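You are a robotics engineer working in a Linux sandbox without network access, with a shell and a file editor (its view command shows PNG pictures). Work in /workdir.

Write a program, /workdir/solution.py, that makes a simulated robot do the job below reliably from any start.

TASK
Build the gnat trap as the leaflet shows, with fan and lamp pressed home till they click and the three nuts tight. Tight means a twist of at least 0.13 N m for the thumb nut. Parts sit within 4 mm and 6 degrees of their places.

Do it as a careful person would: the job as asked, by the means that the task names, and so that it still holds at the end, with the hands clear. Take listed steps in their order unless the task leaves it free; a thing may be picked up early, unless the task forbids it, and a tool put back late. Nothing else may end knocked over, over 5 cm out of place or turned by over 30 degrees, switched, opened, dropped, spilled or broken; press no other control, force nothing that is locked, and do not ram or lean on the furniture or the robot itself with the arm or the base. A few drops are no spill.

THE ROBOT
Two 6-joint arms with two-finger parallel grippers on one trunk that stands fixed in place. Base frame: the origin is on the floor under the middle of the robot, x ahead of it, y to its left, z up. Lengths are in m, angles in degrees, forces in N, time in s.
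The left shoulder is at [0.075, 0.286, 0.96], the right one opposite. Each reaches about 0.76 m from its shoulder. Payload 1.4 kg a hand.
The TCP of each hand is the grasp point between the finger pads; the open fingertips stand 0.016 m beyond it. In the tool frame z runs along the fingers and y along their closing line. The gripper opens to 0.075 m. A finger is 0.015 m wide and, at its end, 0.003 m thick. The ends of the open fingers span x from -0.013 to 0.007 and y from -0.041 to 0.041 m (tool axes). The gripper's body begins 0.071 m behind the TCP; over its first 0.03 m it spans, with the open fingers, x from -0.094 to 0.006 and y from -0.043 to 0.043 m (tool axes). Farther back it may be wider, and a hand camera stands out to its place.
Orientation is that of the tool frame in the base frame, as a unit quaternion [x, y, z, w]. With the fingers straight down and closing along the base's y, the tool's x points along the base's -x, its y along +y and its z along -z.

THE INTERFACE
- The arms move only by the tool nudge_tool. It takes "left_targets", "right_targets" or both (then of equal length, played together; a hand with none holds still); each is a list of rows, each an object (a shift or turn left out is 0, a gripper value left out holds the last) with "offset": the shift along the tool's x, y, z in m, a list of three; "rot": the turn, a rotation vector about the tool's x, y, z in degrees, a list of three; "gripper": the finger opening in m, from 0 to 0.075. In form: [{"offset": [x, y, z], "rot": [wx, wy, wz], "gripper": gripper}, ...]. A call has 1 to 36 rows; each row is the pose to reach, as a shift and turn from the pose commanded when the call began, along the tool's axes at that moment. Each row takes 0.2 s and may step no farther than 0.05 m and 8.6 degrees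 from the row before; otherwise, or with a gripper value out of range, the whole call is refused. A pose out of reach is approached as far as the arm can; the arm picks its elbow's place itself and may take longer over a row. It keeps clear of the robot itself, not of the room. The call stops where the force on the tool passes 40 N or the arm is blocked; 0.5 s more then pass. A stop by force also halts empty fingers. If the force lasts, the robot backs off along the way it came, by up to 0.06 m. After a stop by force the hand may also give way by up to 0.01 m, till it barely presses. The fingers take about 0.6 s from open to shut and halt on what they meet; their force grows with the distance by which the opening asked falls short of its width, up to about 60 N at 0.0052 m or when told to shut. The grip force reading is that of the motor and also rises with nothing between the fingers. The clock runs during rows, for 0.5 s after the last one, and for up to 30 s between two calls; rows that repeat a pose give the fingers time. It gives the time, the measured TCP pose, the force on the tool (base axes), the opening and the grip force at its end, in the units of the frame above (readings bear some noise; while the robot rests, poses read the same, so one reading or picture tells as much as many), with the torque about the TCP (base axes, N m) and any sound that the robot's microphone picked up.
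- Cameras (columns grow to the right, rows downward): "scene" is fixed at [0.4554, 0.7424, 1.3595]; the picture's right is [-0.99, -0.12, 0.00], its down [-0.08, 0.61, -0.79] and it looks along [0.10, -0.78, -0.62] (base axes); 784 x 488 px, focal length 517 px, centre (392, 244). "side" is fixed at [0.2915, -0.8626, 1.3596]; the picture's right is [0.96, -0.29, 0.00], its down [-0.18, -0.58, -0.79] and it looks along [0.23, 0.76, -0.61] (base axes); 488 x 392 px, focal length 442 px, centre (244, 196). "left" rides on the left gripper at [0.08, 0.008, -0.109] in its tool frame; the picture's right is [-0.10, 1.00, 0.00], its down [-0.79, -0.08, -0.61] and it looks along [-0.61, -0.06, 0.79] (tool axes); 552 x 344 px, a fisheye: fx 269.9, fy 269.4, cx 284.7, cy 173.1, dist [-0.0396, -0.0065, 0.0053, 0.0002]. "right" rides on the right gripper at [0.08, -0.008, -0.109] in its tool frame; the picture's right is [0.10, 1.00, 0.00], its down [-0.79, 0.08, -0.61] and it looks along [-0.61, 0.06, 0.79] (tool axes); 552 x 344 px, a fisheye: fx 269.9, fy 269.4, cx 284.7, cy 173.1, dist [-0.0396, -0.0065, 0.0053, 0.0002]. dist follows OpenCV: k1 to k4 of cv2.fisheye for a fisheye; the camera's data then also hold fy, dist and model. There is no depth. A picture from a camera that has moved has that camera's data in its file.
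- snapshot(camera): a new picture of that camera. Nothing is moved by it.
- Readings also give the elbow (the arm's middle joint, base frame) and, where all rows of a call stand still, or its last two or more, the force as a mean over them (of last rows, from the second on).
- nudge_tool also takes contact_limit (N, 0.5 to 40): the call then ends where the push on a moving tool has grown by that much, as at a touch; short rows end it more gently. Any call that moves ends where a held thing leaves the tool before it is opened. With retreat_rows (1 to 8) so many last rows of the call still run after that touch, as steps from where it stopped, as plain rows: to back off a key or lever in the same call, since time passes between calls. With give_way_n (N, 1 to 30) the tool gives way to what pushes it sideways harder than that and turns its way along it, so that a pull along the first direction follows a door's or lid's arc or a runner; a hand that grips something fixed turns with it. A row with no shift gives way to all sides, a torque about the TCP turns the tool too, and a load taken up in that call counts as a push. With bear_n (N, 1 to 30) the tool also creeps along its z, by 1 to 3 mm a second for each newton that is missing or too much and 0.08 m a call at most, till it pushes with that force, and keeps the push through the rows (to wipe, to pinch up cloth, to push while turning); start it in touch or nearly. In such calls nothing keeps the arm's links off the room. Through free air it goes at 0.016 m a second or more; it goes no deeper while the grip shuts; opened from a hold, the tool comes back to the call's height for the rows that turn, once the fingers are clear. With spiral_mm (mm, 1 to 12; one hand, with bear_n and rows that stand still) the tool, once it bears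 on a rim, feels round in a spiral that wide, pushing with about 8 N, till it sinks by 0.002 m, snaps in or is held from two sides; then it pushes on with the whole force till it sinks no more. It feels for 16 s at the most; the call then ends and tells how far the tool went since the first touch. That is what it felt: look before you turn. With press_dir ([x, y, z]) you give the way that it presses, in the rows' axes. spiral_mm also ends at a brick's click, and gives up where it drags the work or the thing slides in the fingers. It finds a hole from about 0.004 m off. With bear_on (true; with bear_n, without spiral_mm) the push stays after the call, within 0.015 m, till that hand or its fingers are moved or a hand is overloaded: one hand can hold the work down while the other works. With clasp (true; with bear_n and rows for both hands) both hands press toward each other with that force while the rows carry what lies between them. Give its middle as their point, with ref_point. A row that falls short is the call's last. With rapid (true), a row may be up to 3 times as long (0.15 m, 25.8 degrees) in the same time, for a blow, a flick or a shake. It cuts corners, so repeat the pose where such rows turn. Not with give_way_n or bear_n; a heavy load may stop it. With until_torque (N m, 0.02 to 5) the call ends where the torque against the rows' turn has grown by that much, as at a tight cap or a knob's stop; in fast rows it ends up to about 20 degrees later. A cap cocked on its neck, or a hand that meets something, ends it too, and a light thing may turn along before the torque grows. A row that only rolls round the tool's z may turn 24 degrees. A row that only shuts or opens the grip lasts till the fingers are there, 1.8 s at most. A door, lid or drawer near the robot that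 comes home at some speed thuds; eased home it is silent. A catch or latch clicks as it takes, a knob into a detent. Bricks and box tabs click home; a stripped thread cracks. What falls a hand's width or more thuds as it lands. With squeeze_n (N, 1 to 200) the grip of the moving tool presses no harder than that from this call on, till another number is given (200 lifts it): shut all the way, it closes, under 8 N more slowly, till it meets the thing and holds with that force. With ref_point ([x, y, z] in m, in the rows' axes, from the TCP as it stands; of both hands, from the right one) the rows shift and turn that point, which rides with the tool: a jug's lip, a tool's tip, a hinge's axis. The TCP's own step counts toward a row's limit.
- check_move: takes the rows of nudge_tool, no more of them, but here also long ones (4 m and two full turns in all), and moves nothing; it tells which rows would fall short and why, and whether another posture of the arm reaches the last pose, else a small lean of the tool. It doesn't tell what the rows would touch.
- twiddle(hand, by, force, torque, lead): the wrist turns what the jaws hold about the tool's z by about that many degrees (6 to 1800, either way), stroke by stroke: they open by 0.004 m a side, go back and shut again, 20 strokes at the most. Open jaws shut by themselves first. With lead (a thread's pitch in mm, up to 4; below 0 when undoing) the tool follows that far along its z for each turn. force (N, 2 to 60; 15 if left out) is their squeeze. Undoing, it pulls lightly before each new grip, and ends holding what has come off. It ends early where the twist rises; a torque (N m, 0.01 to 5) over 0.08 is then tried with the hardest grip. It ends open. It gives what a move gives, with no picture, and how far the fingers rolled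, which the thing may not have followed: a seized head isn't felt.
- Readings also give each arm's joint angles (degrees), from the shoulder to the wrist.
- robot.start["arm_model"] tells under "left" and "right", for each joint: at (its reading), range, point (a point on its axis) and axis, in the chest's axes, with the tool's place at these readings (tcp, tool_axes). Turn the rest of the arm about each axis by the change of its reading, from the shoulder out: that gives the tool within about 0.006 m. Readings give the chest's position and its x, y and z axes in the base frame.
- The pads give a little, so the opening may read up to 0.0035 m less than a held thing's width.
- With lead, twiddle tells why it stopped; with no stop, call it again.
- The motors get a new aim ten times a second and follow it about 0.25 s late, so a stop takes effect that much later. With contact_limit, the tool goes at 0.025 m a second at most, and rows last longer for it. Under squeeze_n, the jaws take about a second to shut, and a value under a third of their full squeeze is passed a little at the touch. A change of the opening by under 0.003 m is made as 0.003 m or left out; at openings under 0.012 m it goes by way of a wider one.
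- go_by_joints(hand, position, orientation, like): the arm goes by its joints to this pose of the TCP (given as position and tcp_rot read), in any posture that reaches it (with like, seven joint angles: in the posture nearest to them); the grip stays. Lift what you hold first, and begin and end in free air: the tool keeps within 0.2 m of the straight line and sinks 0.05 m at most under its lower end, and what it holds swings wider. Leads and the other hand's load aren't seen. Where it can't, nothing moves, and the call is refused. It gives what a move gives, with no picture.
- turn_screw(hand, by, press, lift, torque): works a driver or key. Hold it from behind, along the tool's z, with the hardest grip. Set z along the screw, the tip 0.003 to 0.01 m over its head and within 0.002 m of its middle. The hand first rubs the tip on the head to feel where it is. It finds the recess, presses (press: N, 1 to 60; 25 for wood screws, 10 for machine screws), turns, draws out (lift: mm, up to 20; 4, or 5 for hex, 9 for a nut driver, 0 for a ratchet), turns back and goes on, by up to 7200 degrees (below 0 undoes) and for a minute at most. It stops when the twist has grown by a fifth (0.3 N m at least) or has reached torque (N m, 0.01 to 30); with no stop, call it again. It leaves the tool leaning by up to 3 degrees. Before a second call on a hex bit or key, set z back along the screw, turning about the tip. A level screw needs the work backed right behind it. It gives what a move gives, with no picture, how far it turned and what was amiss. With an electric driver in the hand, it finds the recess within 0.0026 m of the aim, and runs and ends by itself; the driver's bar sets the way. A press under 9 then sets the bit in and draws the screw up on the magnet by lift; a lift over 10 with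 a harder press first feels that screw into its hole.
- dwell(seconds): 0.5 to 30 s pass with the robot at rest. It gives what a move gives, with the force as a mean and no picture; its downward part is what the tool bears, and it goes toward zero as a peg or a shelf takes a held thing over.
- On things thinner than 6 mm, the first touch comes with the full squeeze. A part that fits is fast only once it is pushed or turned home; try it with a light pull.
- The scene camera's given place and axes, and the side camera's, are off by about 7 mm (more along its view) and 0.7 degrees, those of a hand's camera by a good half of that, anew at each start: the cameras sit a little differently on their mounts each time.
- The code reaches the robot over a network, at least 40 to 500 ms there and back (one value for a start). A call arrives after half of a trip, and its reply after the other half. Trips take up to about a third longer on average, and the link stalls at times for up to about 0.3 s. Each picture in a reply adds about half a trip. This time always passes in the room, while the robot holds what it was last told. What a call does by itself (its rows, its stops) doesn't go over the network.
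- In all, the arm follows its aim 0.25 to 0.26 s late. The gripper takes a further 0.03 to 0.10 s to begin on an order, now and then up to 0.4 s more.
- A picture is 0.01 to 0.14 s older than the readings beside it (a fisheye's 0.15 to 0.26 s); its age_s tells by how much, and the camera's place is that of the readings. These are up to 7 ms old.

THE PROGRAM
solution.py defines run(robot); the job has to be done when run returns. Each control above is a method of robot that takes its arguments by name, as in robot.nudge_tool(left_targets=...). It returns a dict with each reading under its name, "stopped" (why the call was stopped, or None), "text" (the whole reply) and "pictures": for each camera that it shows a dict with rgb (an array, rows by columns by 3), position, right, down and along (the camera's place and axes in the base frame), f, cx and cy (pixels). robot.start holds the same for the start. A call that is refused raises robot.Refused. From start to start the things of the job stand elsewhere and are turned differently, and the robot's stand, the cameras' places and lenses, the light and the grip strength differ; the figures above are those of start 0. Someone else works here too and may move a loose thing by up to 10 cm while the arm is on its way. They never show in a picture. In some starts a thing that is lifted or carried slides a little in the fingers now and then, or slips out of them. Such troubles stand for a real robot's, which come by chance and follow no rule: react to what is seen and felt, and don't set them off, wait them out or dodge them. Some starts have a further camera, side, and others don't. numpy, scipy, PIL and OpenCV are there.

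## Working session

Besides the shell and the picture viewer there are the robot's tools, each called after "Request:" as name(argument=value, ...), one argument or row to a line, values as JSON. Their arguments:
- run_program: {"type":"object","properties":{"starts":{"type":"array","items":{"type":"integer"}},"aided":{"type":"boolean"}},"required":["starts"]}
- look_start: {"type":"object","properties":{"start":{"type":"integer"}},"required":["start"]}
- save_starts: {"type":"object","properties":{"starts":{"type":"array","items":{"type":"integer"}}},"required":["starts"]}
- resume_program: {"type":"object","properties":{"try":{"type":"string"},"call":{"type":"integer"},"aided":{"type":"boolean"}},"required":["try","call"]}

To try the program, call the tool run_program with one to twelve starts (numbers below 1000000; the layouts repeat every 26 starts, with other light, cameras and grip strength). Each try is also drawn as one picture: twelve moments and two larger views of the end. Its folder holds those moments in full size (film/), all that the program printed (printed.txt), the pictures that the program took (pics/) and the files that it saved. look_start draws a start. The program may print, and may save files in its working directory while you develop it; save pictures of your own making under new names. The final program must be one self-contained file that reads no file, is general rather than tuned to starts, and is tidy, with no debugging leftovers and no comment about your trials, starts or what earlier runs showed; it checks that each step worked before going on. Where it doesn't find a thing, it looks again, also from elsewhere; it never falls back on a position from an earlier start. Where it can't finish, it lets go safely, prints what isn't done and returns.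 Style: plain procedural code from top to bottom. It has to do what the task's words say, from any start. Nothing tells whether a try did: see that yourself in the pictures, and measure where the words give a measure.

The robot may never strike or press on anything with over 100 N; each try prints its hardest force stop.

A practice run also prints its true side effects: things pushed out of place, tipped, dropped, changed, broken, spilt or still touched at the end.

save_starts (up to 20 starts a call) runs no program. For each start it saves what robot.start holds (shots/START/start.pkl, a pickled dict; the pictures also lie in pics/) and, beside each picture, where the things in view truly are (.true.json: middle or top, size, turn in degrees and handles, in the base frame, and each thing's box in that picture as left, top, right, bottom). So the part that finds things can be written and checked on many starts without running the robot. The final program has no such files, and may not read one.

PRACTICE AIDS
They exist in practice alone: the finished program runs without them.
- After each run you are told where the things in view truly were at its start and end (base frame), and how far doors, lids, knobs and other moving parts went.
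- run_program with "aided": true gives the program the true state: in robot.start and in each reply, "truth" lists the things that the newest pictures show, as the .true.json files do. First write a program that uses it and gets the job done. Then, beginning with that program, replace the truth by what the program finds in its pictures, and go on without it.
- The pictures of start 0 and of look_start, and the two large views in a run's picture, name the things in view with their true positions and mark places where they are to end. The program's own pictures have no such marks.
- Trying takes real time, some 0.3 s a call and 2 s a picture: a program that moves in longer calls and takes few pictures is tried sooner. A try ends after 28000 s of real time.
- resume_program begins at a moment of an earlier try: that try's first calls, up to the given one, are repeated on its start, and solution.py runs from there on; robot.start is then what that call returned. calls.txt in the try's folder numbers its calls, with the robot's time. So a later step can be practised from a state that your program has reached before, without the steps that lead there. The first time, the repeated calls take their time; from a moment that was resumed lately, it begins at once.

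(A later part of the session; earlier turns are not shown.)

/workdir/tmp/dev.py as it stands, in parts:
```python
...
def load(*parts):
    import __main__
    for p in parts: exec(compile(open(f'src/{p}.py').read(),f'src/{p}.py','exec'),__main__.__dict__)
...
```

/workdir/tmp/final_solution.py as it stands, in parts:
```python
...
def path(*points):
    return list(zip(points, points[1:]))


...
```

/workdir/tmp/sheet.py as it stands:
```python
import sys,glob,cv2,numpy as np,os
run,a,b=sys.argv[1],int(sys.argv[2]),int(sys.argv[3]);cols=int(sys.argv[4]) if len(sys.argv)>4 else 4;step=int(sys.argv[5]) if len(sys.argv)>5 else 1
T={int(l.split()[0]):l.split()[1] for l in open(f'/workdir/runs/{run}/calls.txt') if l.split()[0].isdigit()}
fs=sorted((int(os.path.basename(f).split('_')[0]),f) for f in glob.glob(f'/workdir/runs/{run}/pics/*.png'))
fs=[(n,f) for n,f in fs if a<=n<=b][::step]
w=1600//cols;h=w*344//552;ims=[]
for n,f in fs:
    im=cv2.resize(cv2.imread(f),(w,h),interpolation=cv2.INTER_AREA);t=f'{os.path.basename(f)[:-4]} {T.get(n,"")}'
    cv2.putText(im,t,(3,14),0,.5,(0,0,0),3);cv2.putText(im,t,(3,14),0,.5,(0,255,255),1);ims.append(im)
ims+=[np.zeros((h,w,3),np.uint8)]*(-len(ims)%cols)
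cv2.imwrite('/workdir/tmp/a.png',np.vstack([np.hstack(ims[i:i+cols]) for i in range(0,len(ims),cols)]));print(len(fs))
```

View /workdir/tmp/a.png

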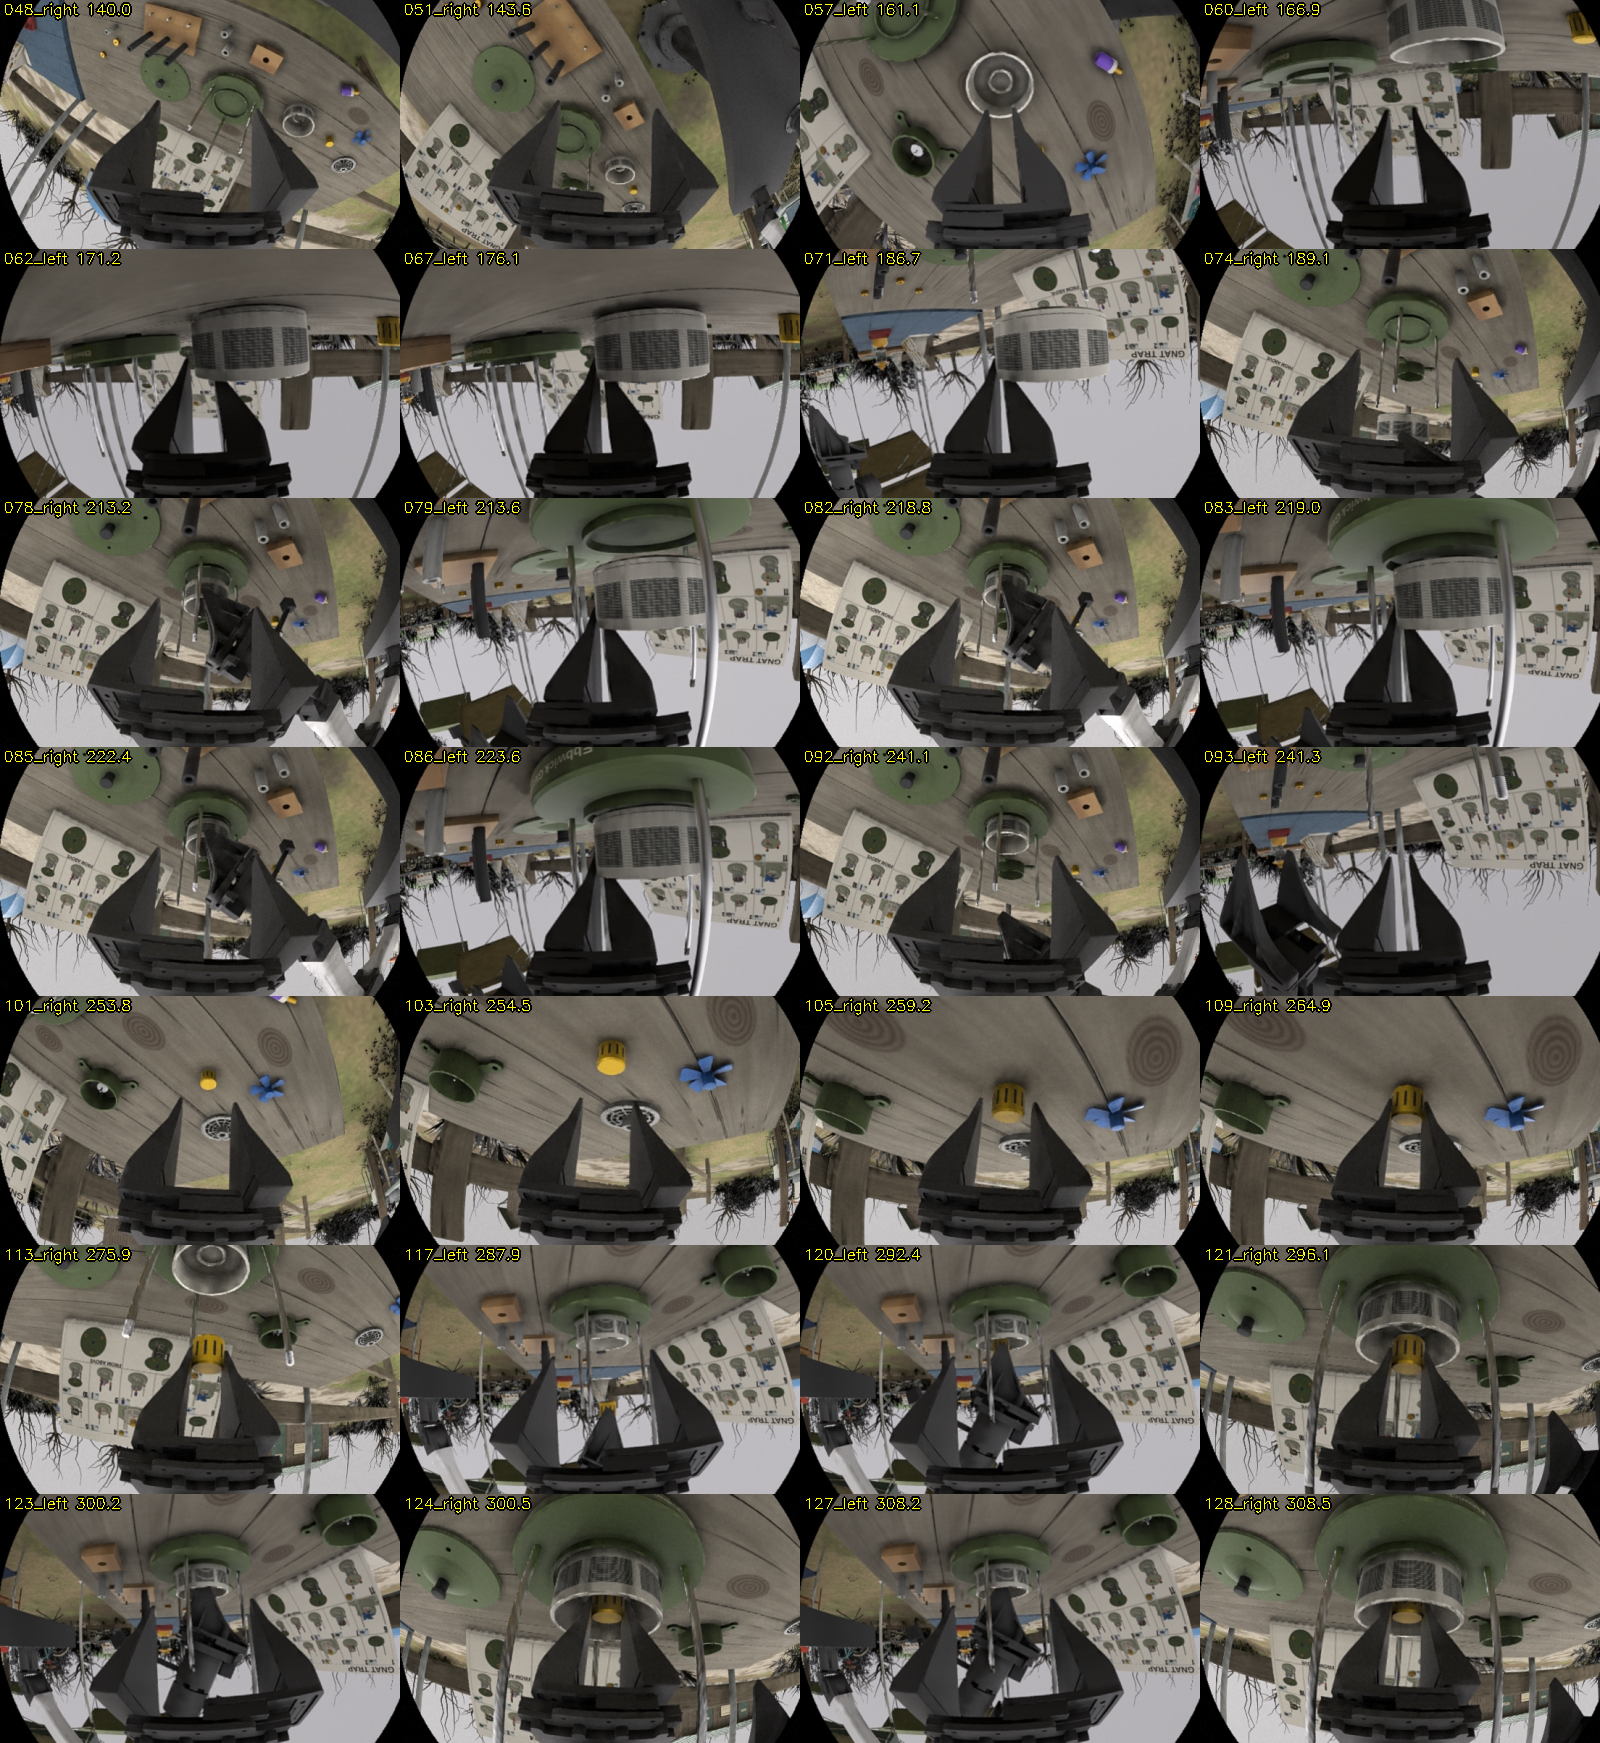

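```bash
cd /workdir; python3 tmp/sheet.py 047_start86 127 149 3; python3 - <<'EOF'
import json,glob
for n in ('121_right','124_right','128_right','134_right','137_right'):
    j=json.load(open(f'/workdir/runs/047_start86/pics/{n}.json'));print(n,{k:j[k] for k in j if k in('position','along','age_s','time')})
EOF
```

```text
7
121_right {'position': [0.3656, -0.1692, 0.8493], 'along': [0.936, 0.1154, -0.3324], 'age_s': 0.213}
124_right {'position': [0.3745, -0.1687, 0.8406], 'along': [0.9031, 0.1054, -0.4163], 'age_s': 0.201}
128_right {'position': [0.3659, -0.1698, 0.8308], 'along': [0.9378, 0.109, -0.3296], 'age_s': 0.221}
134_right {'position': [0.365, -0.1682, 0.9368], 'along': [0.9391, 0.1102, -0.3254], 'age_s': 0.23}
137_right {'position': [0.489, -0.0992, 1.0636], 'along': [0.0627, -0.3969, -0.9157], 'age_s': 0.215}
```

View /workdir/tmp/a.png

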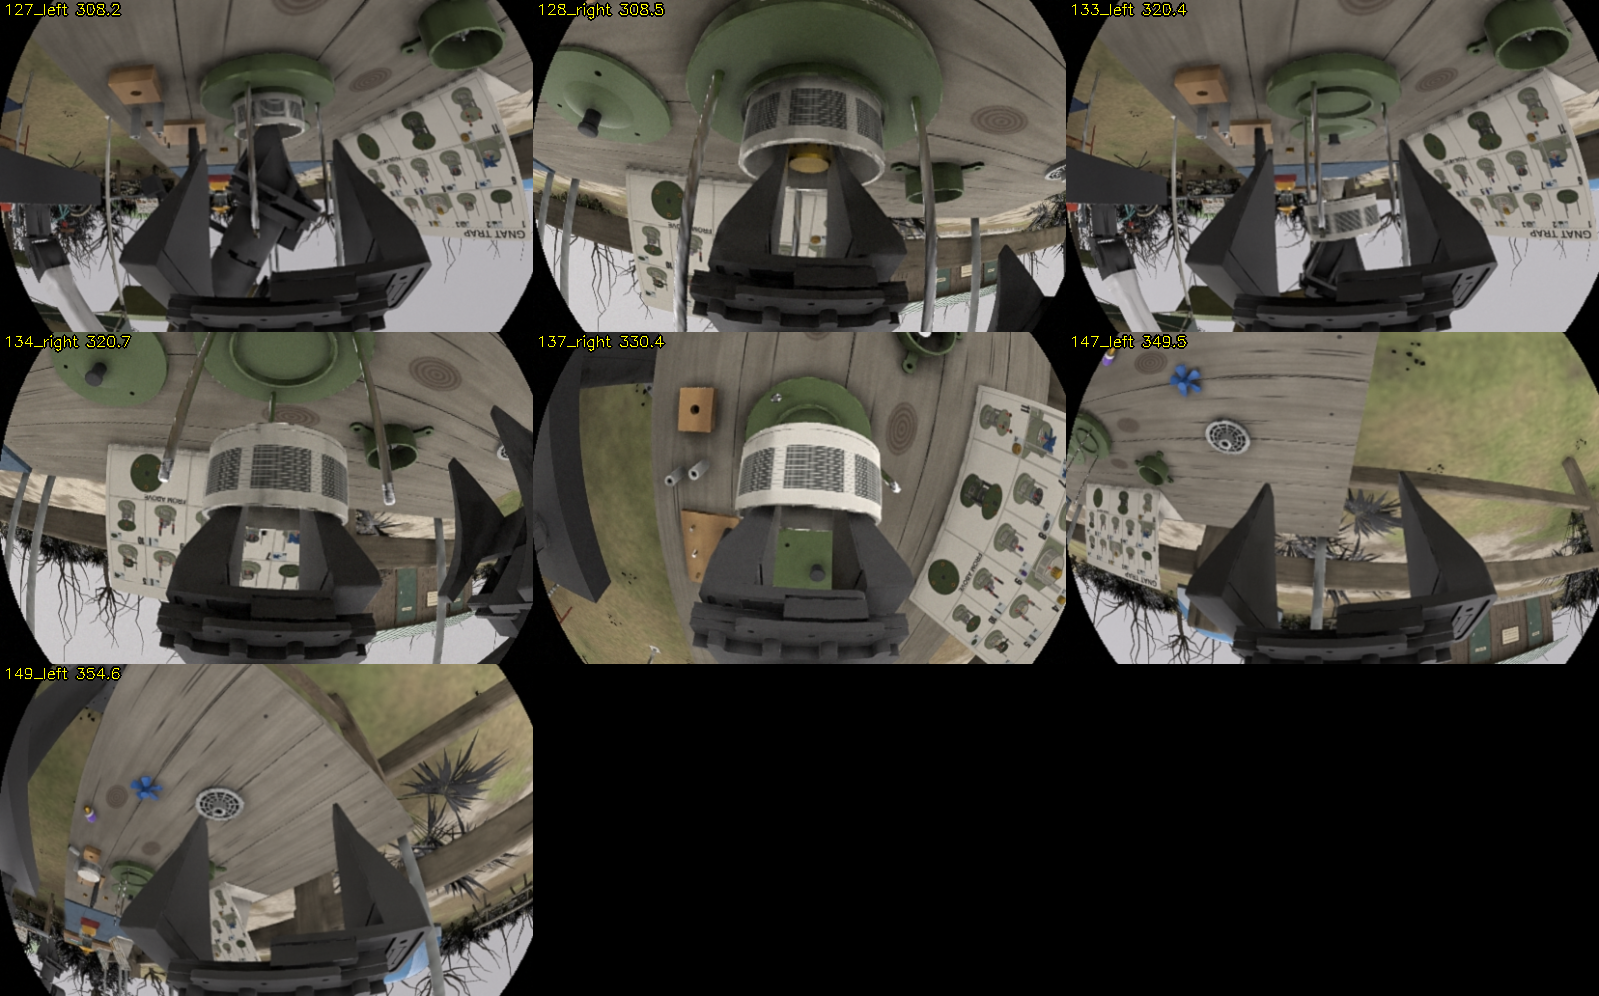

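```bash
cd /workdir; cat src/i_hold.py; sed -n 50,110p src/c_shapes.py
```

```text
# ------------------------------------------------------------------------------- choosing grips

# Each kind's grips, best first: the width to grip, its depth beyond the TCP and its height on the part.
GRIPS = {'cup': [(3, 9, 32)], 'duct': [(3, 9, 26)], 'lure': [(25, 10, 17)], 'rotor': [(16, 11, 17)],
         'grid': [(26, 10, 18.5)], 'lamp': [(20, 10, 33), (20, 10, 27), (22, 10, 16), (12, 13, 6)],
         'short': [(16, 6, 34), (16, 6, 24)], 'long': [(16, 4, 62), (16, 4, 76)],
         'roof': [(24, 4, 28)], 'nut': [(22, 11, 8.5)]}


def grips(kind, lying):
    """Tool poses in the thing's frame, each with a cost for its awkwardness, cheapest first."""
    pitches = ([*range(40, 151, 10), *range(-130, -39, 10)] if lying
               else [*range(-15, 50, 3 if kind == 'cup' else 5), *range(50, 72, 2)])
    found = []
    for pitch, (rank, (width, depth, height)) in itertools.product(pitches, enumerate(GRIPS[kind])):
        lean = pointing(0, pitch) @ shift(-1, 0, -max(depth, (20 - width / 2) * lying))
        for heading in np.arange(0, 120, 7.5) if kind in ('duct', 'roof') else [0]:
            for side in (-39.5, 39.5) if kind in ('cup', 'duct') else [0]:
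                ahead = 0.27 * pitch - 7 if side else 0
                found.append((abs(abs(pitch) - 25) / 60 + rank, spin(Z, heading) @ shift(ahead, side, height) @ lean))
    return sorted(found, key=lambda grip: grip[0])


def gaps(kind, grip):
    """The openings for holding and for letting go."""
    width = min(GRIPS[kind], key=lambda hold: abs(hold[2] - (grip @ PADS)[Z, 3]))[0]
    return width, max(13, width + 5)


def taking_gap(hand, kind, pose, grip, cloud):
    """The opening for taking a thing, which is narrower in a tight spot, and the room that it leaves."""
    width = gaps(kind, grip)[0]
    for gap in (width + 14, max(13, width + 8)):
        least = room(hand, pose @ grip, gap, cloud)
        if not -2.2 < least < 1:
            break
    return gap, least


def turned(kind, pose):
    """The poses that look the same as this one."""
    ends = [pose]
    if kind in REVERSIBLE and lies(pose):
        ends.append(pose @ shift(0, 0, SHAPES[kind]['bounds'][1][Z]) @ spin(Y, 180))
    step = {'duct': 120, 'roof': 120, 'cup': 3}.get(kind, 7.5)
    return [end @ spin(Z, angle) for end in ends for angle in np.arange(0, 360, step)]


def cheapest(hand, kind, pose, grip, judge):
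    """The three best turns of a pose for a grip, as (cost, pose, what the judge found)."""
    options, best = [], []
    for option in turned(kind, pose):
        tool = option @ grip
        if abs(tool[Z, Y]) < (0.62 if lies(pose) else 0.3):
            q = joints_for(hand, tool) - BELIEF['errors'][ARM[hand]][OFFSET]
            strain = (abs(q[4] - 90) + abs(q[5])) / 200 + max(0, 8 - slack(q)) / 8 + 5 * abs(tool[Z, Y])
            options += [(strain, option)] * int(slack(q) > -4)
    for strain, option in sorted(options, key=lambda option: option[0]):
        if best and strain > best[0][0]:
            break
        cost, finding = judge(option)
        if cost < math.inf:
            best = sorted(best + [(strain + cost, option, finding)], key=lambda option: option[0])
    return best[:3]


def tightness(least):
    return 7 / (min(least, 8) + 2) - 0.7


def ways_to_take(kind, pose, cloud):
    """Yields each grip's awkwardness with a hand, the grip and the best turns of the thing's pose."""
    def judge(option):
        least = taking_gap(hand, kind, option, grip, cloud)[1]
        return tightness(least) if least > 0.8 else math.inf, None

    cloud = np.vstack([cloud, skin_of(SHAPES[kind], pose)])
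    for (awkward, grip), hand in itertools.product(grips(kind, lies(pose)), SIDE):
        turns = cheapest(hand, kind, pose, grip, judge)
        if turns:
            yield awkward, hand, grip, turns


def seat_options(hand, kind, target, grip, cloud, margin=0.8):
    """Turns of a target (pose, height to start from, greatest fall), each with its best fall."""
    pose, entry, greatest = target

    def judge(option):
        tool, best, least = option @ grip, (math.inf, None), 30
        spare = slack(joints_to(hand, shift(0, 0, entry + 4) @ tool))
        if spare < 2 + margin:
            return best
        for height in sorted({*steps(0, entry + 4, 12), *steps(0, greatest, 4)}, reverse=True):
            least = min(least, *[room(hand, shift(0, 0, height) @ tool, gap, cloud) for gap in gaps(kind, grip)])
            if least < margin:
                break
            if height <= greatest:
                best = min(best, (tightness(least) + 2.5 * height / max(1, greatest), height))
        return best[0] + max(0, 8 - spare) / 8, best[1]

    return cheapest(hand, kind, pose, grip, judge)


def lift_off(kind):
    """How far a thing is first lifted straight up; the long spacers stand on pegs, a nut may be on a rod."""
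    return shift(0, 0, {'long': 25, 'nut': 10}.get(kind, 6))


def can_pick(hand, kind, pose, grip, cloud):
    solid = SHAPES[kind]
    around = np.vstack([cloud, skin_of(solid, pose)])
    return (way_out(hand, pose @ grip, taking_gap(hand, kind, pose, grip, around)[0], around, (), 1)
            and way_out(hand, lift_off(kind) @ pose @ grip, gaps(kind, grip)[0], cloud, [(solid, inv(grip))], 1))


def good_ways(name, cloud):
    """The ways to take a thing that the hand can also reach and leave."""
    kind = THINGS[name]['kind']
    return ((awkward, hand, grip, turns[:1]) for awkward, hand, grip, turns in ways_to_take(kind, place_of(name), cloud)
            if can_pick(hand, kind, turns[0][1], grip, cloud))


def can_seat(hand, kind, pose, entry, fall, grip, cloud, least=1):
    shut, opened = gaps(kind, grip)
    return (way_out(hand, shift(0, 0, entry + 4) @ pose @ grip, shut, cloud, [(SHAPES[kind], inv(grip))], least)
            and way_out(hand, shift(0, 0, fall) @ pose @ grip, opened, cloud, (), least))


def plan(kind, ways, target, cloud):
    """Of these ways to take a thing, the best to bring it to a target: (cost, hand, turned pose, grip) or None."""
    choices = []
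    for awkward, hand, grip, turns in ways:
        if len(choices) > 5 and awkward + 0.3 > min(choice[0] for choice in choices):
            break
        choices += [(awkward + a + b, hand, start, grip, end, fall)
                    for b, end, fall in seat_options(hand, kind, target, grip, cloud) for a, start, _ in turns]
    for cost, hand, start, grip, end, fall in sorted(choices, key=lambda choice: choice[0])[:40]:
        if can_pick(hand, kind, start, grip, cloud) and can_seat(hand, kind, end, target[1], fall, grip, cloud):
            return cost, hand, start, grip
    return None


def aim_for(hand, name, target):
    """The best turn of a target for the thing as it is held, and its fall; or None."""
    kind, grip, cloud = THINGS[name]['kind'], inv(THINGS[name]['pose']), obstacles()
    for _, end, fall in seat_options(hand, kind, target, grip, cloud, -1):
        if can_seat(hand, kind, end, target[1], fall, grip, cloud, -0.5):
            return end, fall
    return None


def free_places(name, count, fall):
    """Targets for putting a thing down on the bare table, between the places where things stood."""
    kind, cloud = THINGS[name]['kind'], obstacles([name])
    ways, found = postures(kind, kind in SIZES[-1]), []
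    for _ in range(20 * count):
        spot = RANDOM.dirichlet([0.6] * 3) @ RANDOM.choice(GROUND, 3)
        pose = shift(spot, 0) @ spin(Z, RANDOM.uniform(0, 360)) @ ways[RANDOM.integers(len(ways))][0]
        steady = lies(pose) or kind not in ('lamp', 'long')
        footprint = apply(pose, SHAPES[kind]['corners'])[::3, :2]
        if steady and len(found) < count and cdist([*footprint, spot], cloud[:, :2]).min() > 20:
            found.append((pose, fall + 12, fall))
    return found


def swing_for(foot, cloud):
    """The hand, the grip and the first and last heading that turn a nut the farthest in one stroke,
    if possible with the elbow well bent."""
    swings, (_, depth, height) = [], GRIPS['nut'][0]
    for hand, pitch, elbow in itertools.product(SIDE, range(20, 56, 5), (42, 0)):
        grip, run = shift(0, 0, height) @ pointing(0, pitch) @ shift(-1, 0, -depth), []
        for heading in range(-175, 180, 5):
            tool = foot @ spin(Z, heading) @ grip
            q = joints_to(hand, tool)
            free = slack(q) > 3 and q[2] > elbow and room(hand, tool, NUT_GAP, cloud) > 2
            run = run + [heading] if free else []
            if len(run) > 4:
                reach, mean = min(100, run[-1] - run[0]) / 2, np.mean(run)
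                merit = min(len(run), 25) - abs(pitch - 35) / 15 + elbow / 6
                swings.append((merit, hand, grip, mean + reach, mean - reach))
    for _, hand, grip, first, last in sorted(swings, key=lambda swing: -swing[0]):
        if all(way_out(hand, foot @ spin(Z, heading) @ grip, NUT_GAP, cloud, (), 1) for heading in (first, last)):
            return hand, grip, first, last
    return None


BLADE = [(8, -4.6), (27.7, -9.6), (32.2, -7.2), (32.2, 7.2), (27.7, 9.6), (8, 4.6)]
BLADES = [[apply(spin(Z, 72 * i) @ shift(0, 0, 4.2) @ spin(X, 17), np.insert(BLADE, 2, face, axis=1))
           for face in (0.6, -0.7)] for i in range(5)]
SHAPES = {
    'base': shape([(0, 0, 82, 0, 23, GREEN, SHARP), (0, 42.5, 45.6, 24, 30, GREEN, SHARP),
                   (ROD_RING, 0, 3, 24, ROD_TOP, UNSEEN, SHARP)], fold=120),
    'roof': shape([(0, 0, 88, 0, 5, GREEN, SHARP), (0, 0, 38, 5, 10, GREEN, BLUNT),
                   (0, 0, 10.5, 12, 28, BLACK, SHARP), (0, 0, 12, 28, 33, BLACK, SHARP),
                   (ROD_RING, 0, 3.6, 0, 5, UNSEEN, SHARP)], fold=120),
    'duct': shape([(0, 38, 41, 0, 34, GREEN, SHARP), (0, 0, 11.6, 0, 11, UNSEEN, SHARP),
                   (0, 0, 1.5, 11, 20, UNSEEN, BLUNT), (ROD_RING, 3.6, 10, 0, 6, GREEN, SHARP),
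                   (49, 0, 8, 0, 6, GREEN, BLUNT)], fold=120),
    'rack': shape([], [((-52, 52), (-75, 75), (0, 10), ORANGE)], fold=180),
    'block': shape([(0, 0, 7, 0, 20, UNSEEN, SHARP)], [((-25, 25), (-30, 30), (0, 20), ORANGE)], fold=180),
    'leaflet': shape([], [((0, 40), (-235, 235), (0, 320), UNSEEN)]),
    'grid': shape([(0, 37.8, 46, 0, 9, GREY, SHARP), (0, 6.9, 13, 9, 24, GREY, SHARP),
                   (0, 13, 37.8, 7, 9, UNSEEN, BLUNT)]),
    'cup': shape([(0, 38, 41, 0, 40, GREY, SHARP), (0, 13.2, 16.6, 4, 10.5, GREY, SHARP),
                  (0, 0, 38, 0, 4, GREY, BLUNT)]),
    'rotor': shape([(0, 0, 7.7, 0, 19.5, BLUE, SHARP), (0, 8, 28, 3, 5, BLUE, BLUNT),
                    (0, 8, 32, 1, 7, UNSEEN, BLUNT)], hulls=[np.vstack(faces) for faces in BLADES],
                   lines=[line for top, _ in BLADES for line in path(*top)], fold=72),
    'lamp': shape([(0, 0, 10, 21, 40, VIOLET, SIDES), (0, 0, 6, 40, 45, VIOLET, BLUNT),
                   (0, 0, 11, 13, 21, UNSEEN, SHARP), (0, 0, 6, 0, 13, YELLOW, SHARP)]),
    'lure': shape([(0, 0, 12.5, 0, 24, YELLOW, SHARP)]),
    'nut': shape([(0, 3.3, 11, 0, 12, YELLOW, SHARP)]),
    'long': shape([(0, 3.4, 8, 0, 88, BLACK, SHARP)]),
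    'short': shape([(0, 3.4, 8, 0, 44, GREY, SHARP)]),
}
# The discs only stand for the blades' colour and bulk; they hide nothing.
SHAPES['rotor']['tubes'] = SHAPES['rotor']['tubes'][:1]

# A finger, from its pad outward; its sections are (far edge, thickness, z).
SECTIONS = [(-4, 2.6, 16), (-21, 5.1, 0), (-35, 7.7, -14), (-55, 16, -32), (-92, 22, -46), (-92, 24, -70)]
FINGER = shape(hulls=[np.vstack([lattice((x, 6.5), (0, y), [z]) for x, y, z in SECTIONS[i:j]])
                      for i, j in ((0, 2), (1, 3), (2, 4), (3, 6))],
               lines=path((6, 2.9, 12), (6, 5.1, 0), (6, 7.7, -14), (6, 21, -45))
               + path((-6, 0.6, 14), (-21, 0.9, 0), (-40, 2.4, -20)))
PALM = shape(hulls=[lattice((-94, 7), (-43, 43), (-86, -59)),
                    np.vstack([circle(31, 24) * 31 + [-44, 0, z] for z in (-80, -197)]),
                    lattice((-15, 20), (-8, 8), (-126, -114))])
STALK = shape(hulls=[lattice((20, 80), (-12, 12), (-126, -114)),
                     np.vstack([lattice([x], (-22, 22), [z]) for x, z in
                                ((72, -104), (90, -101), (104, -122), (90, -138), (72, -136))])])


def hand_bodies(pose, gap):
    finger = shift(0, gap / 2, 0)
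    return [(FINGER, pose @ finger), (FINGER, pose @ np.diag([1, -1, 1, 1]) @ finger),
            (PALM, pose), (STALK, pose)]


def distance(solid, points):
    """How far each point lies outside the solid, at least."""
    tubes = solid['tubes']
    radial = norm(points[:, None, :2] - tubes[:, :2], axis=2)
    across = np.maximum(radial - tubes[:, 3], np.where(tubes[:, 2] > 0, tubes[:, 2] - radial, -99))
    along = np.maximum(tubes[:, 4] - points[:, 2:], points[:, 2:] - tubes[:, 5])
    faces = [(planes[:, :3] @ points.T + planes[:, 3:]).max(0) for planes in solid['hulls']]
```

View /workdir/runs/047_start74/film.png

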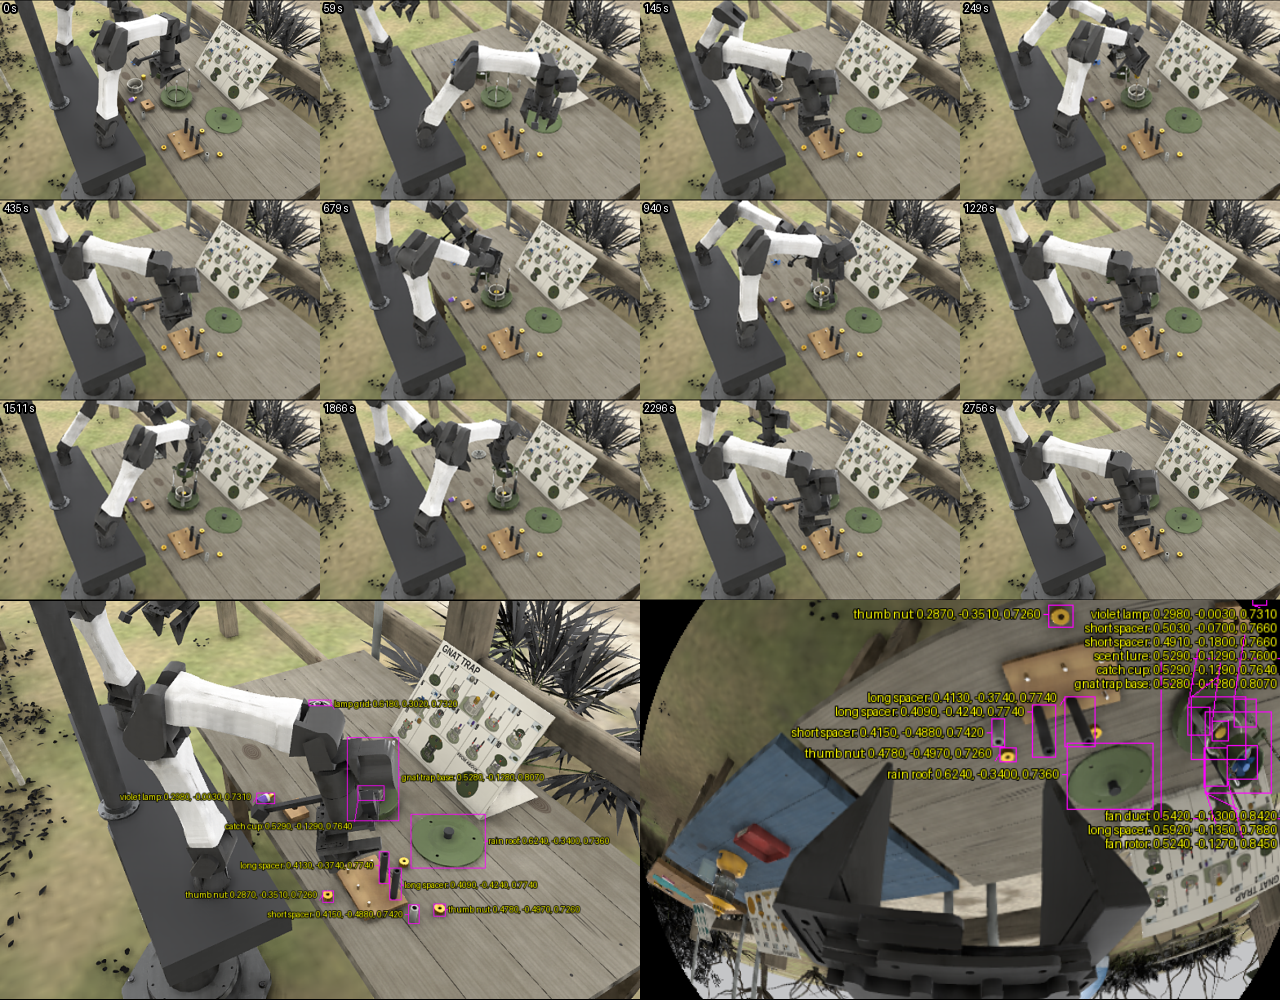

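```bash
cd /workdir; cat src/e_find.py; ls tmp/*.py | tr '\n' ' '; cat runs/047_start74/pics/006_left.json | tr -d ' \n'; echo; ls runs/047_start74/pics/*.png | sed 's/.*\///;s/.png//' | sort -n | sed -n 1,26p | tr '\n' ' '
```

```text
# ------------------------------------------------------------------------------- finding things

# Each colour's tone beside that of the table: log red/green, log blue/yellow, log brightness.
TONES = np.array([(0, 0, -0.1), (-0.16, -0.12, -0.5), (-0.04, 0.1, 0.1), (-0.03, 0.08, -1.1),
                  (0.13, -0.75, 0), (0.2, -0.35, 0.1), (-0.4, 0.65, -0.1), (0.25, 0.6, 0),
                  (-0.08, -0.33, -0.3)])
LEVELS = np.r_[1, 4:24:4, 24:200:8]
CELL = 3
RACK = (52, 75)
SIZES = [('trap', 'roof', 'duct', 'rack'), ('block', 'grid', 'cup', 'rotor'),
         ('lamp', 'lure', 'nut', 'long', 'short')]
KINDS = [kind for size in SIZES for kind in size] + ['nut', 'long', 'short'] * 2
SPACERS = ('short', 'long')
REVERSIBLE = (*SPACERS, 'nut')


def tones(view):
    red, green, blue = np.log(cv2.GaussianBlur(view['rgb'] + np.float32(8), (0, 0), 1)).transpose(2, 0, 1)
    return np.dstack([red - green, blue - (red + green) / 2, (red + green + blue) / 3])


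def table_tone(views):
    found = []
    for view in views:
        pixels, shown = in_picture(view, lattice(steps(400, 700, 9), steps(-500, 500, 9), [0]))
        found.append(sample(tones(view), pixels[shown]))
    return np.median(np.vstack(found), 0)


def paint(view, table):
    """Names each pixel's colour, given the table's tone in this camera."""
    tone = tones(view) - table.astype(np.float32)
    wooden = (norm(tone[..., :2] * [2, 1], axis=2) < 0.03) & (view['free'] > 0)
    if wooden.sum() > 3000:
        tone[..., 2] -= np.median(tone[wooden, 2])
    unlike = [(((tone - colour) * np.float32([2, 1, 0.13])) ** 2).sum(2) for colour in TONES.astype(np.float32)]
    view['colours'] = np.argmin(unlike, 0).astype(np.uint8)


def colour_votes(views):
    """For each colour and each cell of the space over the table, the percentage of views that see it there."""
    layers = []
    for height in LEVELS:
        cells = table_grid(CELL, height)
        votes = np.zeros((UNSEEN, *cells.shape[:2]))
        for view in views:
            near = np.nonzero(norm(cells - view['pose'][:3, 3], axis=2) < 560)
            pixels, shown = in_picture(view, cells[near])
            votes[(sample(view['colours'], pixels, cv2.INTER_NEAREST), *near)] += shown
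        layers.append(np.uint8(100 * votes / (votes.sum(0) + 0.2)))
    return np.stack(layers, 1)


def lies(pose):
    return pose[Z, Z] < 0.5


def postures(kind, may_lie):
    """The ways in which the kind may rest on the table, each as a list of turned poses."""
    solid = SHAPES[kind]
    ways = [[spin(Z, angle) for angle in range(0, solid['fold'] if kind in ('duct', 'rack', 'block') else 1, 12)]]
    if may_lie:
        radius, _, length = solid['skin'].max(0)
        ways.append([spin(Z, angle) @ shift(-length / 2, 0, radius) @ spin(Y, 90)
                     for angle in range(0, 360 if kind == 'lamp' else 180, 15)])
    return ways


def tumbles(kind):
    """The ways in which the kind may rest on other things: for each tilt, its poses at all heights."""
    solid = SHAPES[kind]
    tilts = [spin(Z, angle) @ spin(Y, tilt) @ shift(0, 0, -solid['bounds'][1][Z] / 2) for tilt in (0, 15, 30, 50, 70, 90)
             for angle in range(0, 360, 30 if tilt > 15 else 60 if tilt else 360)]
    return [[shift(0, 0, height - apply(pose, solid['corners'])[:, Z].min()) @ pose for height in range(0, 170, 8)]
            for pose in tilts]


def colour_matches(kind, poses, votes, taken):
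    """Poses in the free cells where the kind's colours fill its shape and end there, best first."""
    solid = SHAPES[kind]
    skin, colours = [solid[key][solid['paint'] != UNSEEN] for key in ('skin', 'paint')]
    padded = np.pad(votes, ((0, 0), (0, 0), (40, 40), (40, 40)))

    def share(points, colours):
        probes = RANDOM.permutation(np.flatnonzero(points[:, Z] > 1))[:120]
        levels = np.abs(points[probes, 2:] - LEVELS).argmin(1)
        cells = zip(colours[probes], levels, np.rint(points[probes, :2] / CELL + 40).astype(int))
        return sum((padded[colour, level, i:, j:][:len(taken), :taken.shape[1]] for colour, level, (i, j) in cells),
                   np.uint16(0)) / np.float32(100 * len(probes))

    def score(pose):
        points = apply(pose, skin)
        edges = ConvexHull(points[:, :2]).equations
        depth = points[:, :2] @ edges[:, :2].T + edges[:, 2]
        halo, rim = points + edges[depth.argmax(1)] * [9, 9, 0], depth.max(1) > -2
        return share(points, colours) - share(halo[rim], colours[rim])

    scores = np.array([score(pose) for pose in poses])
    best = np.where(taken, 0, scores.max(0))
    peaks = np.argwhere((best == cv2.dilate(best, np.ones((13, 13)))) & (best > 0.05))
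    return sorted([(best[i, j], shift(table_grid(CELL)[i, j]) @ poses[scores[:, i, j].argmax()])
                   for i, j in peaks], key=lambda match: -match[0])


def resting_spread(pose, slide, turn, rock=1):
    """The covariance, about its own axes, of a thing that may have slid and turned on the table."""
    axes = np.kron(np.eye(2), pose[:3, :3])
    tilt = 0.05 if pose[Z, Z] > 0.9 else 1.5
    return axes.T @ np.diag([slide, slide, rock * (0.2 + tilt / 2), rock * tilt, rock * tilt, turn]) ** 2 @ axes


def settle(kind, pose, views, others, tumbled=False):
    """Brings a rough pose onto the edges in the views; also gives the share that found an edge."""
    solid = SHAPES[kind]
    views = sorted([view for view in views if in_picture(view, apply(pose, solid['skin'][::7]))[1].mean() > 0.3],
                   key=lambda view: norm((view['pose'] - pose)[:3, 3]))[:6]
    for slide in (8, 2, 1):
        if slide == 2 and kind in ('trap', 'roof', 'duct', 'rotor'):
            pose = max((pose @ spin(Z, angle) for angle in np.arange(-0.5, 0.5, 0.025) * solid['fold']),
                       key=lambda turned: sharpness(solid, turned, views, others))
        spread = np.eye(6) * (1 + slide) ** 2 if tumbled else resting_spread(pose, slide, 1 + slide)
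        matrix, vector, support, count = fit(solid, pose, spread, views, others)
        pose = pose @ screw(spread @ np.linalg.solve(np.eye(6) + matrix @ spread, vector))
    return pose, support * count / (count + 10)


def search(kinds, views, known, hints):
    """Finds things of these kinds beside the known ones, by their colours and at the hinted poses.
    Known things, hints and finds are each a kind with a pose."""
    def wanted(kind):
        return [other for other, _ in found].count(kind) < kinds.count(kind)

    def take(kind, pose):
        apart = [norm(apply(place, SHAPES[other]['skin'].mean(0)) - apply(pose, SHAPES[kind]['skin'].mean(0)))
                 for other, place in found if other != 'rack']
        if wanted(kind) and min(apart, default=99) > (15 if kind in SIZES[-1] else 40):
            found.append((kind, pose))

    def off_rack(points):
        racks = [pose for kind, pose in found if kind == 'rack'] or [shift(0, 0, 0)]
        return (np.abs(apply(inv(racks[0]), points)[..., :2]) - RACK).max(-1)

    votes, cells, found = colour_votes(views), table_grid(CELL), []
    for size in SIZES:
        bodies, doubtful = [(SHAPES[kind], pose) for kind, pose in known + found], []
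        taken = np.uint8(np.hypot(cells[..., X] - 60, np.abs(cells[..., Y]) - 300) > 770)
        for kind, pose in known + found:
            if kind != 'rack' and pose[Z, 3] < 20:
                corners = (apply(pose, SHAPES[kind]['skin']) - cells[0, 0])[:, 1::-1] / CELL
                cv2.fillConvexPoly(taken, cv2.convexHull(np.int32(np.rint(corners))), 1)
        if size is SIZES[-1]:
            # Against the orange rack, grey looks like wood.
            votes[GREY] += votes[WOOD] * (off_rack(cells) < 0)
        for kind in filter(wanted, size):
            trials = [(0.45, pose) for other, pose in hints if other == kind]
            matches = [match for poses in postures(kind, kind in ('lamp', 'lure', *SPACERS))
                       for match in colour_matches(kind, poses, votes, taken)]
            for score, pose in sorted(matches, key=lambda match: -match[0])[:4 + 10 * kinds.count(kind)]:
                off = off_rack(pose[:3, 3])
                trials += [(score, pose)] * int(off > -9) + [(score, shift(0, 0, 10) @ pose)] * int(off < 9)
            for score, pose in trials:
                if wanted(kind):
                    pose, support = settle(kind, pose, views, bodies)
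                    # The gaps between the planks look much like lying spacers.
                    score = support + score / 3 - 0.1 * (kind in SPACERS and lies(pose))
                    note('  find', kind, score, pose[:3, 3], pose[Z, Z]) if score > 0.55 else 0
                    if score > 0.85:
                        take(kind, pose)
                    elif score > 0.68:
                        doubtful.append((score, kind, pose))
        for _, kind, pose in sorted(doubtful, key=lambda find: -find[0]):
            take(kind, pose)
    for kind in filter(wanted, GRIPS):
        for pose in strays(kind, votes, views, [(SHAPES[other], place) for other, place in known + found]):
            take(kind, pose)
    return found


def strays(kind, votes, views, others):
    """The poses of parts of a kind that have fallen onto other things, best first."""
    def apart(pose):
        skin = apply(pose, SHAPES[kind]['skin'][::3])
        inside = np.min([distance(solid, apply(inv(place), skin)) for solid, place in others], 0) < -2
        return inside.mean() < 0.06 and all(norm(apply(place, solid['skin'].mean(0)) - skin.mean(0)) > 15
                                            for solid, place in others if solid is SHAPES[kind])

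    nowhere = np.zeros(votes.shape[2:], bool)
    matches = sorted([match for poses in tumbles(kind) for match in colour_matches(kind, poses, votes, nowhere)[:12]],
                     key=lambda match: -match[0])
    trials = itertools.islice(filter(apart, [pose for _, pose in matches]), 50)
    fits = sorted([settle(kind, pose, views, others, True) for pose in trials], key=lambda found: -found[1])
    note('  stray', kind, *[(round(support, 2), pose[:3, 3].round(), pose[:3, Z].round(2).tolist(), apart(pose)) for pose, support in fits[:5]])
    return [pose for pose, support in fits if support > 0.6 and apart(pose)]


def leaflet_pose(points):
    """The pose of the leaning board on which most features above the far table lie."""
    points = points[(np.abs(points - [850, 0, 170]) < [200, 650, 150]).all(1)]
    triples = RANDOM.choice(points, (500, 3))
    normals = unit(np.cross(triples[:, 1] - triples[:, 0], triples[:, 2] - triples[:, 0]))
    on = ((np.abs(np.einsum('tpi,ti->tp', points - triples[:, :1], normals)) < 3)
          & (np.abs(np.abs(normals[:, 2:]) - 0.5) < 0.2))
    best = on.sum(1).argmax()
    back = normals[best] * np.sign(normals[best, X])
    pose = spin(Z, bearing(back)) @ spin(Y, -math.degrees(math.asin(back[Z])))
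    low, high = np.percentile(apply(inv(pose), points[on[best]]), (1, 99), axis=0)
    pose = pose @ shift((low + high) / 2)
    return pose @ shift(0, 0, -pose[Z, 3] / pose[Z, Z])
tmp/ba.py tmp/ba2.py tmp/boxfit.py tmp/build.py tmp/cc.py tmp/chk.py tmp/dev.py tmp/drift.py tmp/e.py tmp/e1.py tmp/e2.py tmp/e3.py tmp/ed.py tmp/feas.py tmp/final.py tmp/final_solution.py tmp/fr.py tmp/fr2.py tmp/fr3.py tmp/geo.py tmp/geo1.py tmp/geo2.py tmp/geo3.py tmp/hand.py tmp/hooks.py tmp/hp.py tmp/jq.py tmp/kfit.py tmp/kin0.py tmp/lp.py tmp/meas.py tmp/mks0.py tmp/mock.py tmp/mockextra.py tmp/mont.py tmp/nuttruth.py tmp/nx.py tmp/ortho.py tmp/ov.py tmp/pl.py tmp/q.py tmp/q1.py tmp/q2.py tmp/q3.py tmp/q4.py tmp/q5.py tmp/q6.py tmp/q7.py tmp/q8.py tmp/q9.py tmp/rect.py tmp/rt.py tmp/rv.py tmp/sheet.py tmp/sk.py tmp/sk2.py tmp/st.py tmp/stat.py tmp/sv.py tmp/t.py tmp/t1.py tmp/t2.py tmp/t3.py tmp/t4.py tmp/t5.py tmp/t6.py tmp/th.py tmp/truth.py tmp/tw.py tmp/tw2.py tmp/up.py tmp/x.py tmp/x1.py tmp/x2.py tmp/x3.py tmp/x4.py tmp/x5.py tmp/x6.py tmp/x7.py tmp/x_chk.py tmp/x_fric.py tmp/x_nut.py tmp/zoom.py 
000_left 000_right 000_scene 000_side 005_left 008_left 010_left 013_left 016_left 018_left 021_left 024_left 026_left 030_right 033_right 035_right 038_right 041_right 043_right 046_right 049_right 051_right 057_left 060_left 062_left 067_left cat: runs/047_start74/pics/006_left.json: No such file or directory
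```

View /workdir/runs/047_start71/film.png

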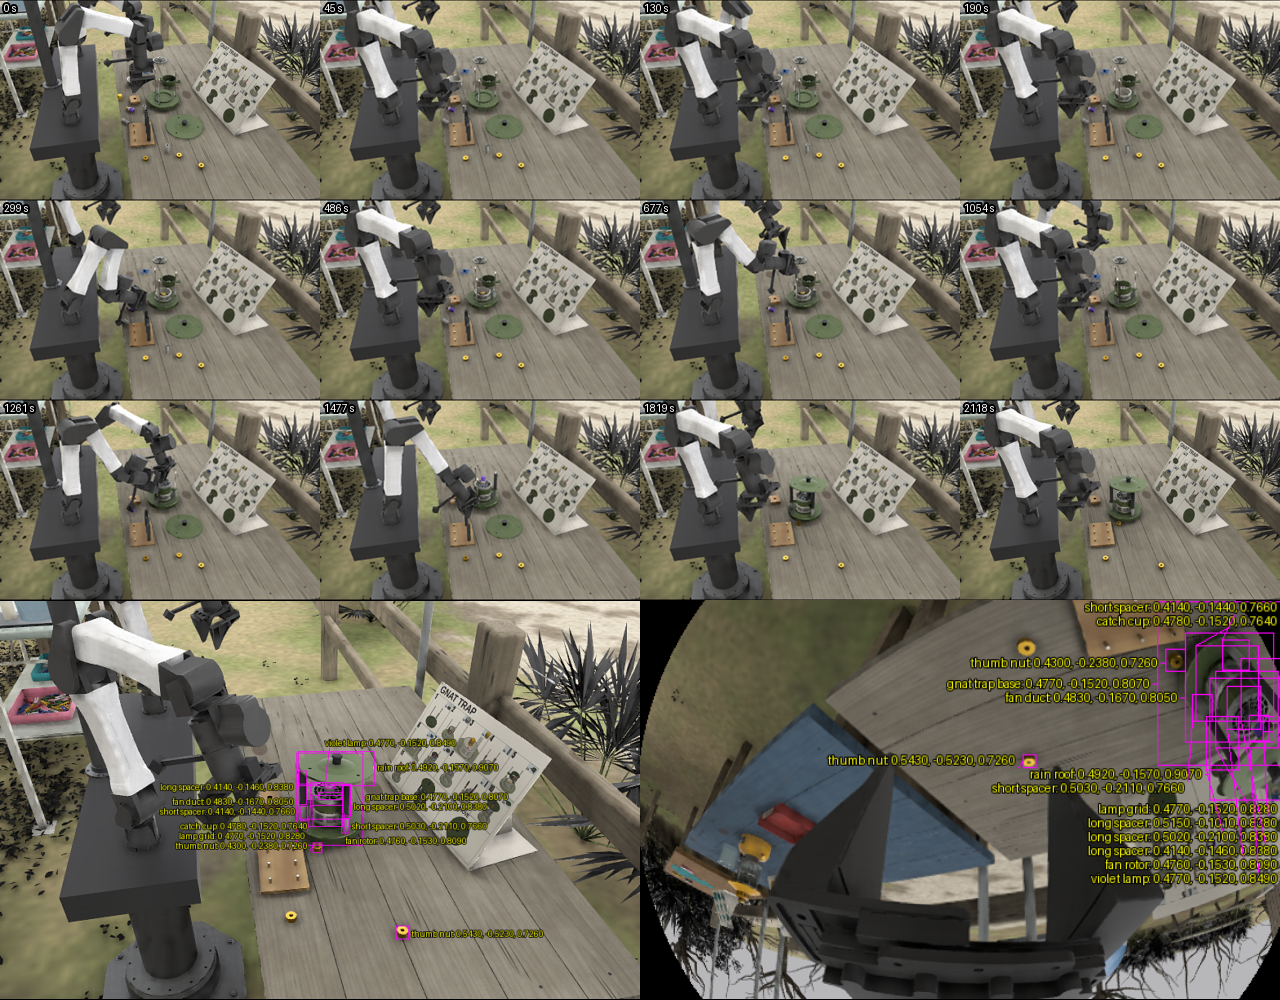

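```bash
cd /workdir; python3 - <<'EOF'
import glob,os,json
fs=sorted((int(os.path.basename(f).split('_')[0]),f) for f in glob.glob('runs/047_start71/pics/*.json'))
print(json.load(open(fs[10][1])))
L=[l.split() for l in open('runs/047_start71/calls.txt')]
S=[(int(l[0]),float(l[1])) for l in L if l[3]=='snapshot']
fs=fs[4:]
print(len(S),len(fs))
print(' '.join(f'{n}{os.path.basename(f).split("_")[1][0]}:{c}@{t:.0f}' for (n,f),(c,t) in zip(fs,S) if 1480<t<1800))
EOF
```

```text
{'position': [0.302, 0.1461, 1.0762], 'right': [0.9106, 0.413, -0.0103], 'down': [0.3515, -0.7613, 0.5449], 'along': [0.2173, -0.4998, -0.8384], 'f': 269.9, 'cx': 284.7, 'cy': 173.1, 'fy': 269.4, 'dist': [-0.0396, -0.0065, 0.0053, 0.0002], 'model': 'fisheye', 'age_s': 0.213}
380 380
747r:693@1480 749r:695@1488 752l:698@1496 755l:701@1498 756r:702@1498 758l:704@1502 759r:705@1502 768l:714@1517 769r:715@1517 775r:721@1535 777r:723@1538 779r:725@1541 783r:729@1545 785r:731@1553 789l:734@1562 792l:737@1564 793r:738@1564 795l:740@1568 796r:741@1568 805l:750@1583 806r:751@1583 811r:756@1601 813r:758@1606 815r:760@1608 819r:764@1612 822r:767@1624 825l:770@1632 827l:772@1633 828r:773@1633 831l:775@1638 832r:776@1639 838l:782@1649 839r:783@1649 844r:788@1670 846r:790@1675 848r:792@1677 852r:796@1681 855r:799@1690 858l:802@1697 861l:805@1699 862r:806@1700 864l:808@1703 865r:809@1703 871l:815@1718 872r:816@1719 874l:818@1722 875r:819@1722 877l:821@1725 879r:822@1725 881l:824@1728 882r:825@1728 884l:827@1731 885r:828@1731 891l:834@1743 892r:835@1743 901r:844@1767 906r:849@1775 915l:858@1793 917l:860@1796 919l:862@1800
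```

```bash
cd /workdir; python3 tmp/sheet.py 047_start71 825 906 5
```

```text
31
```

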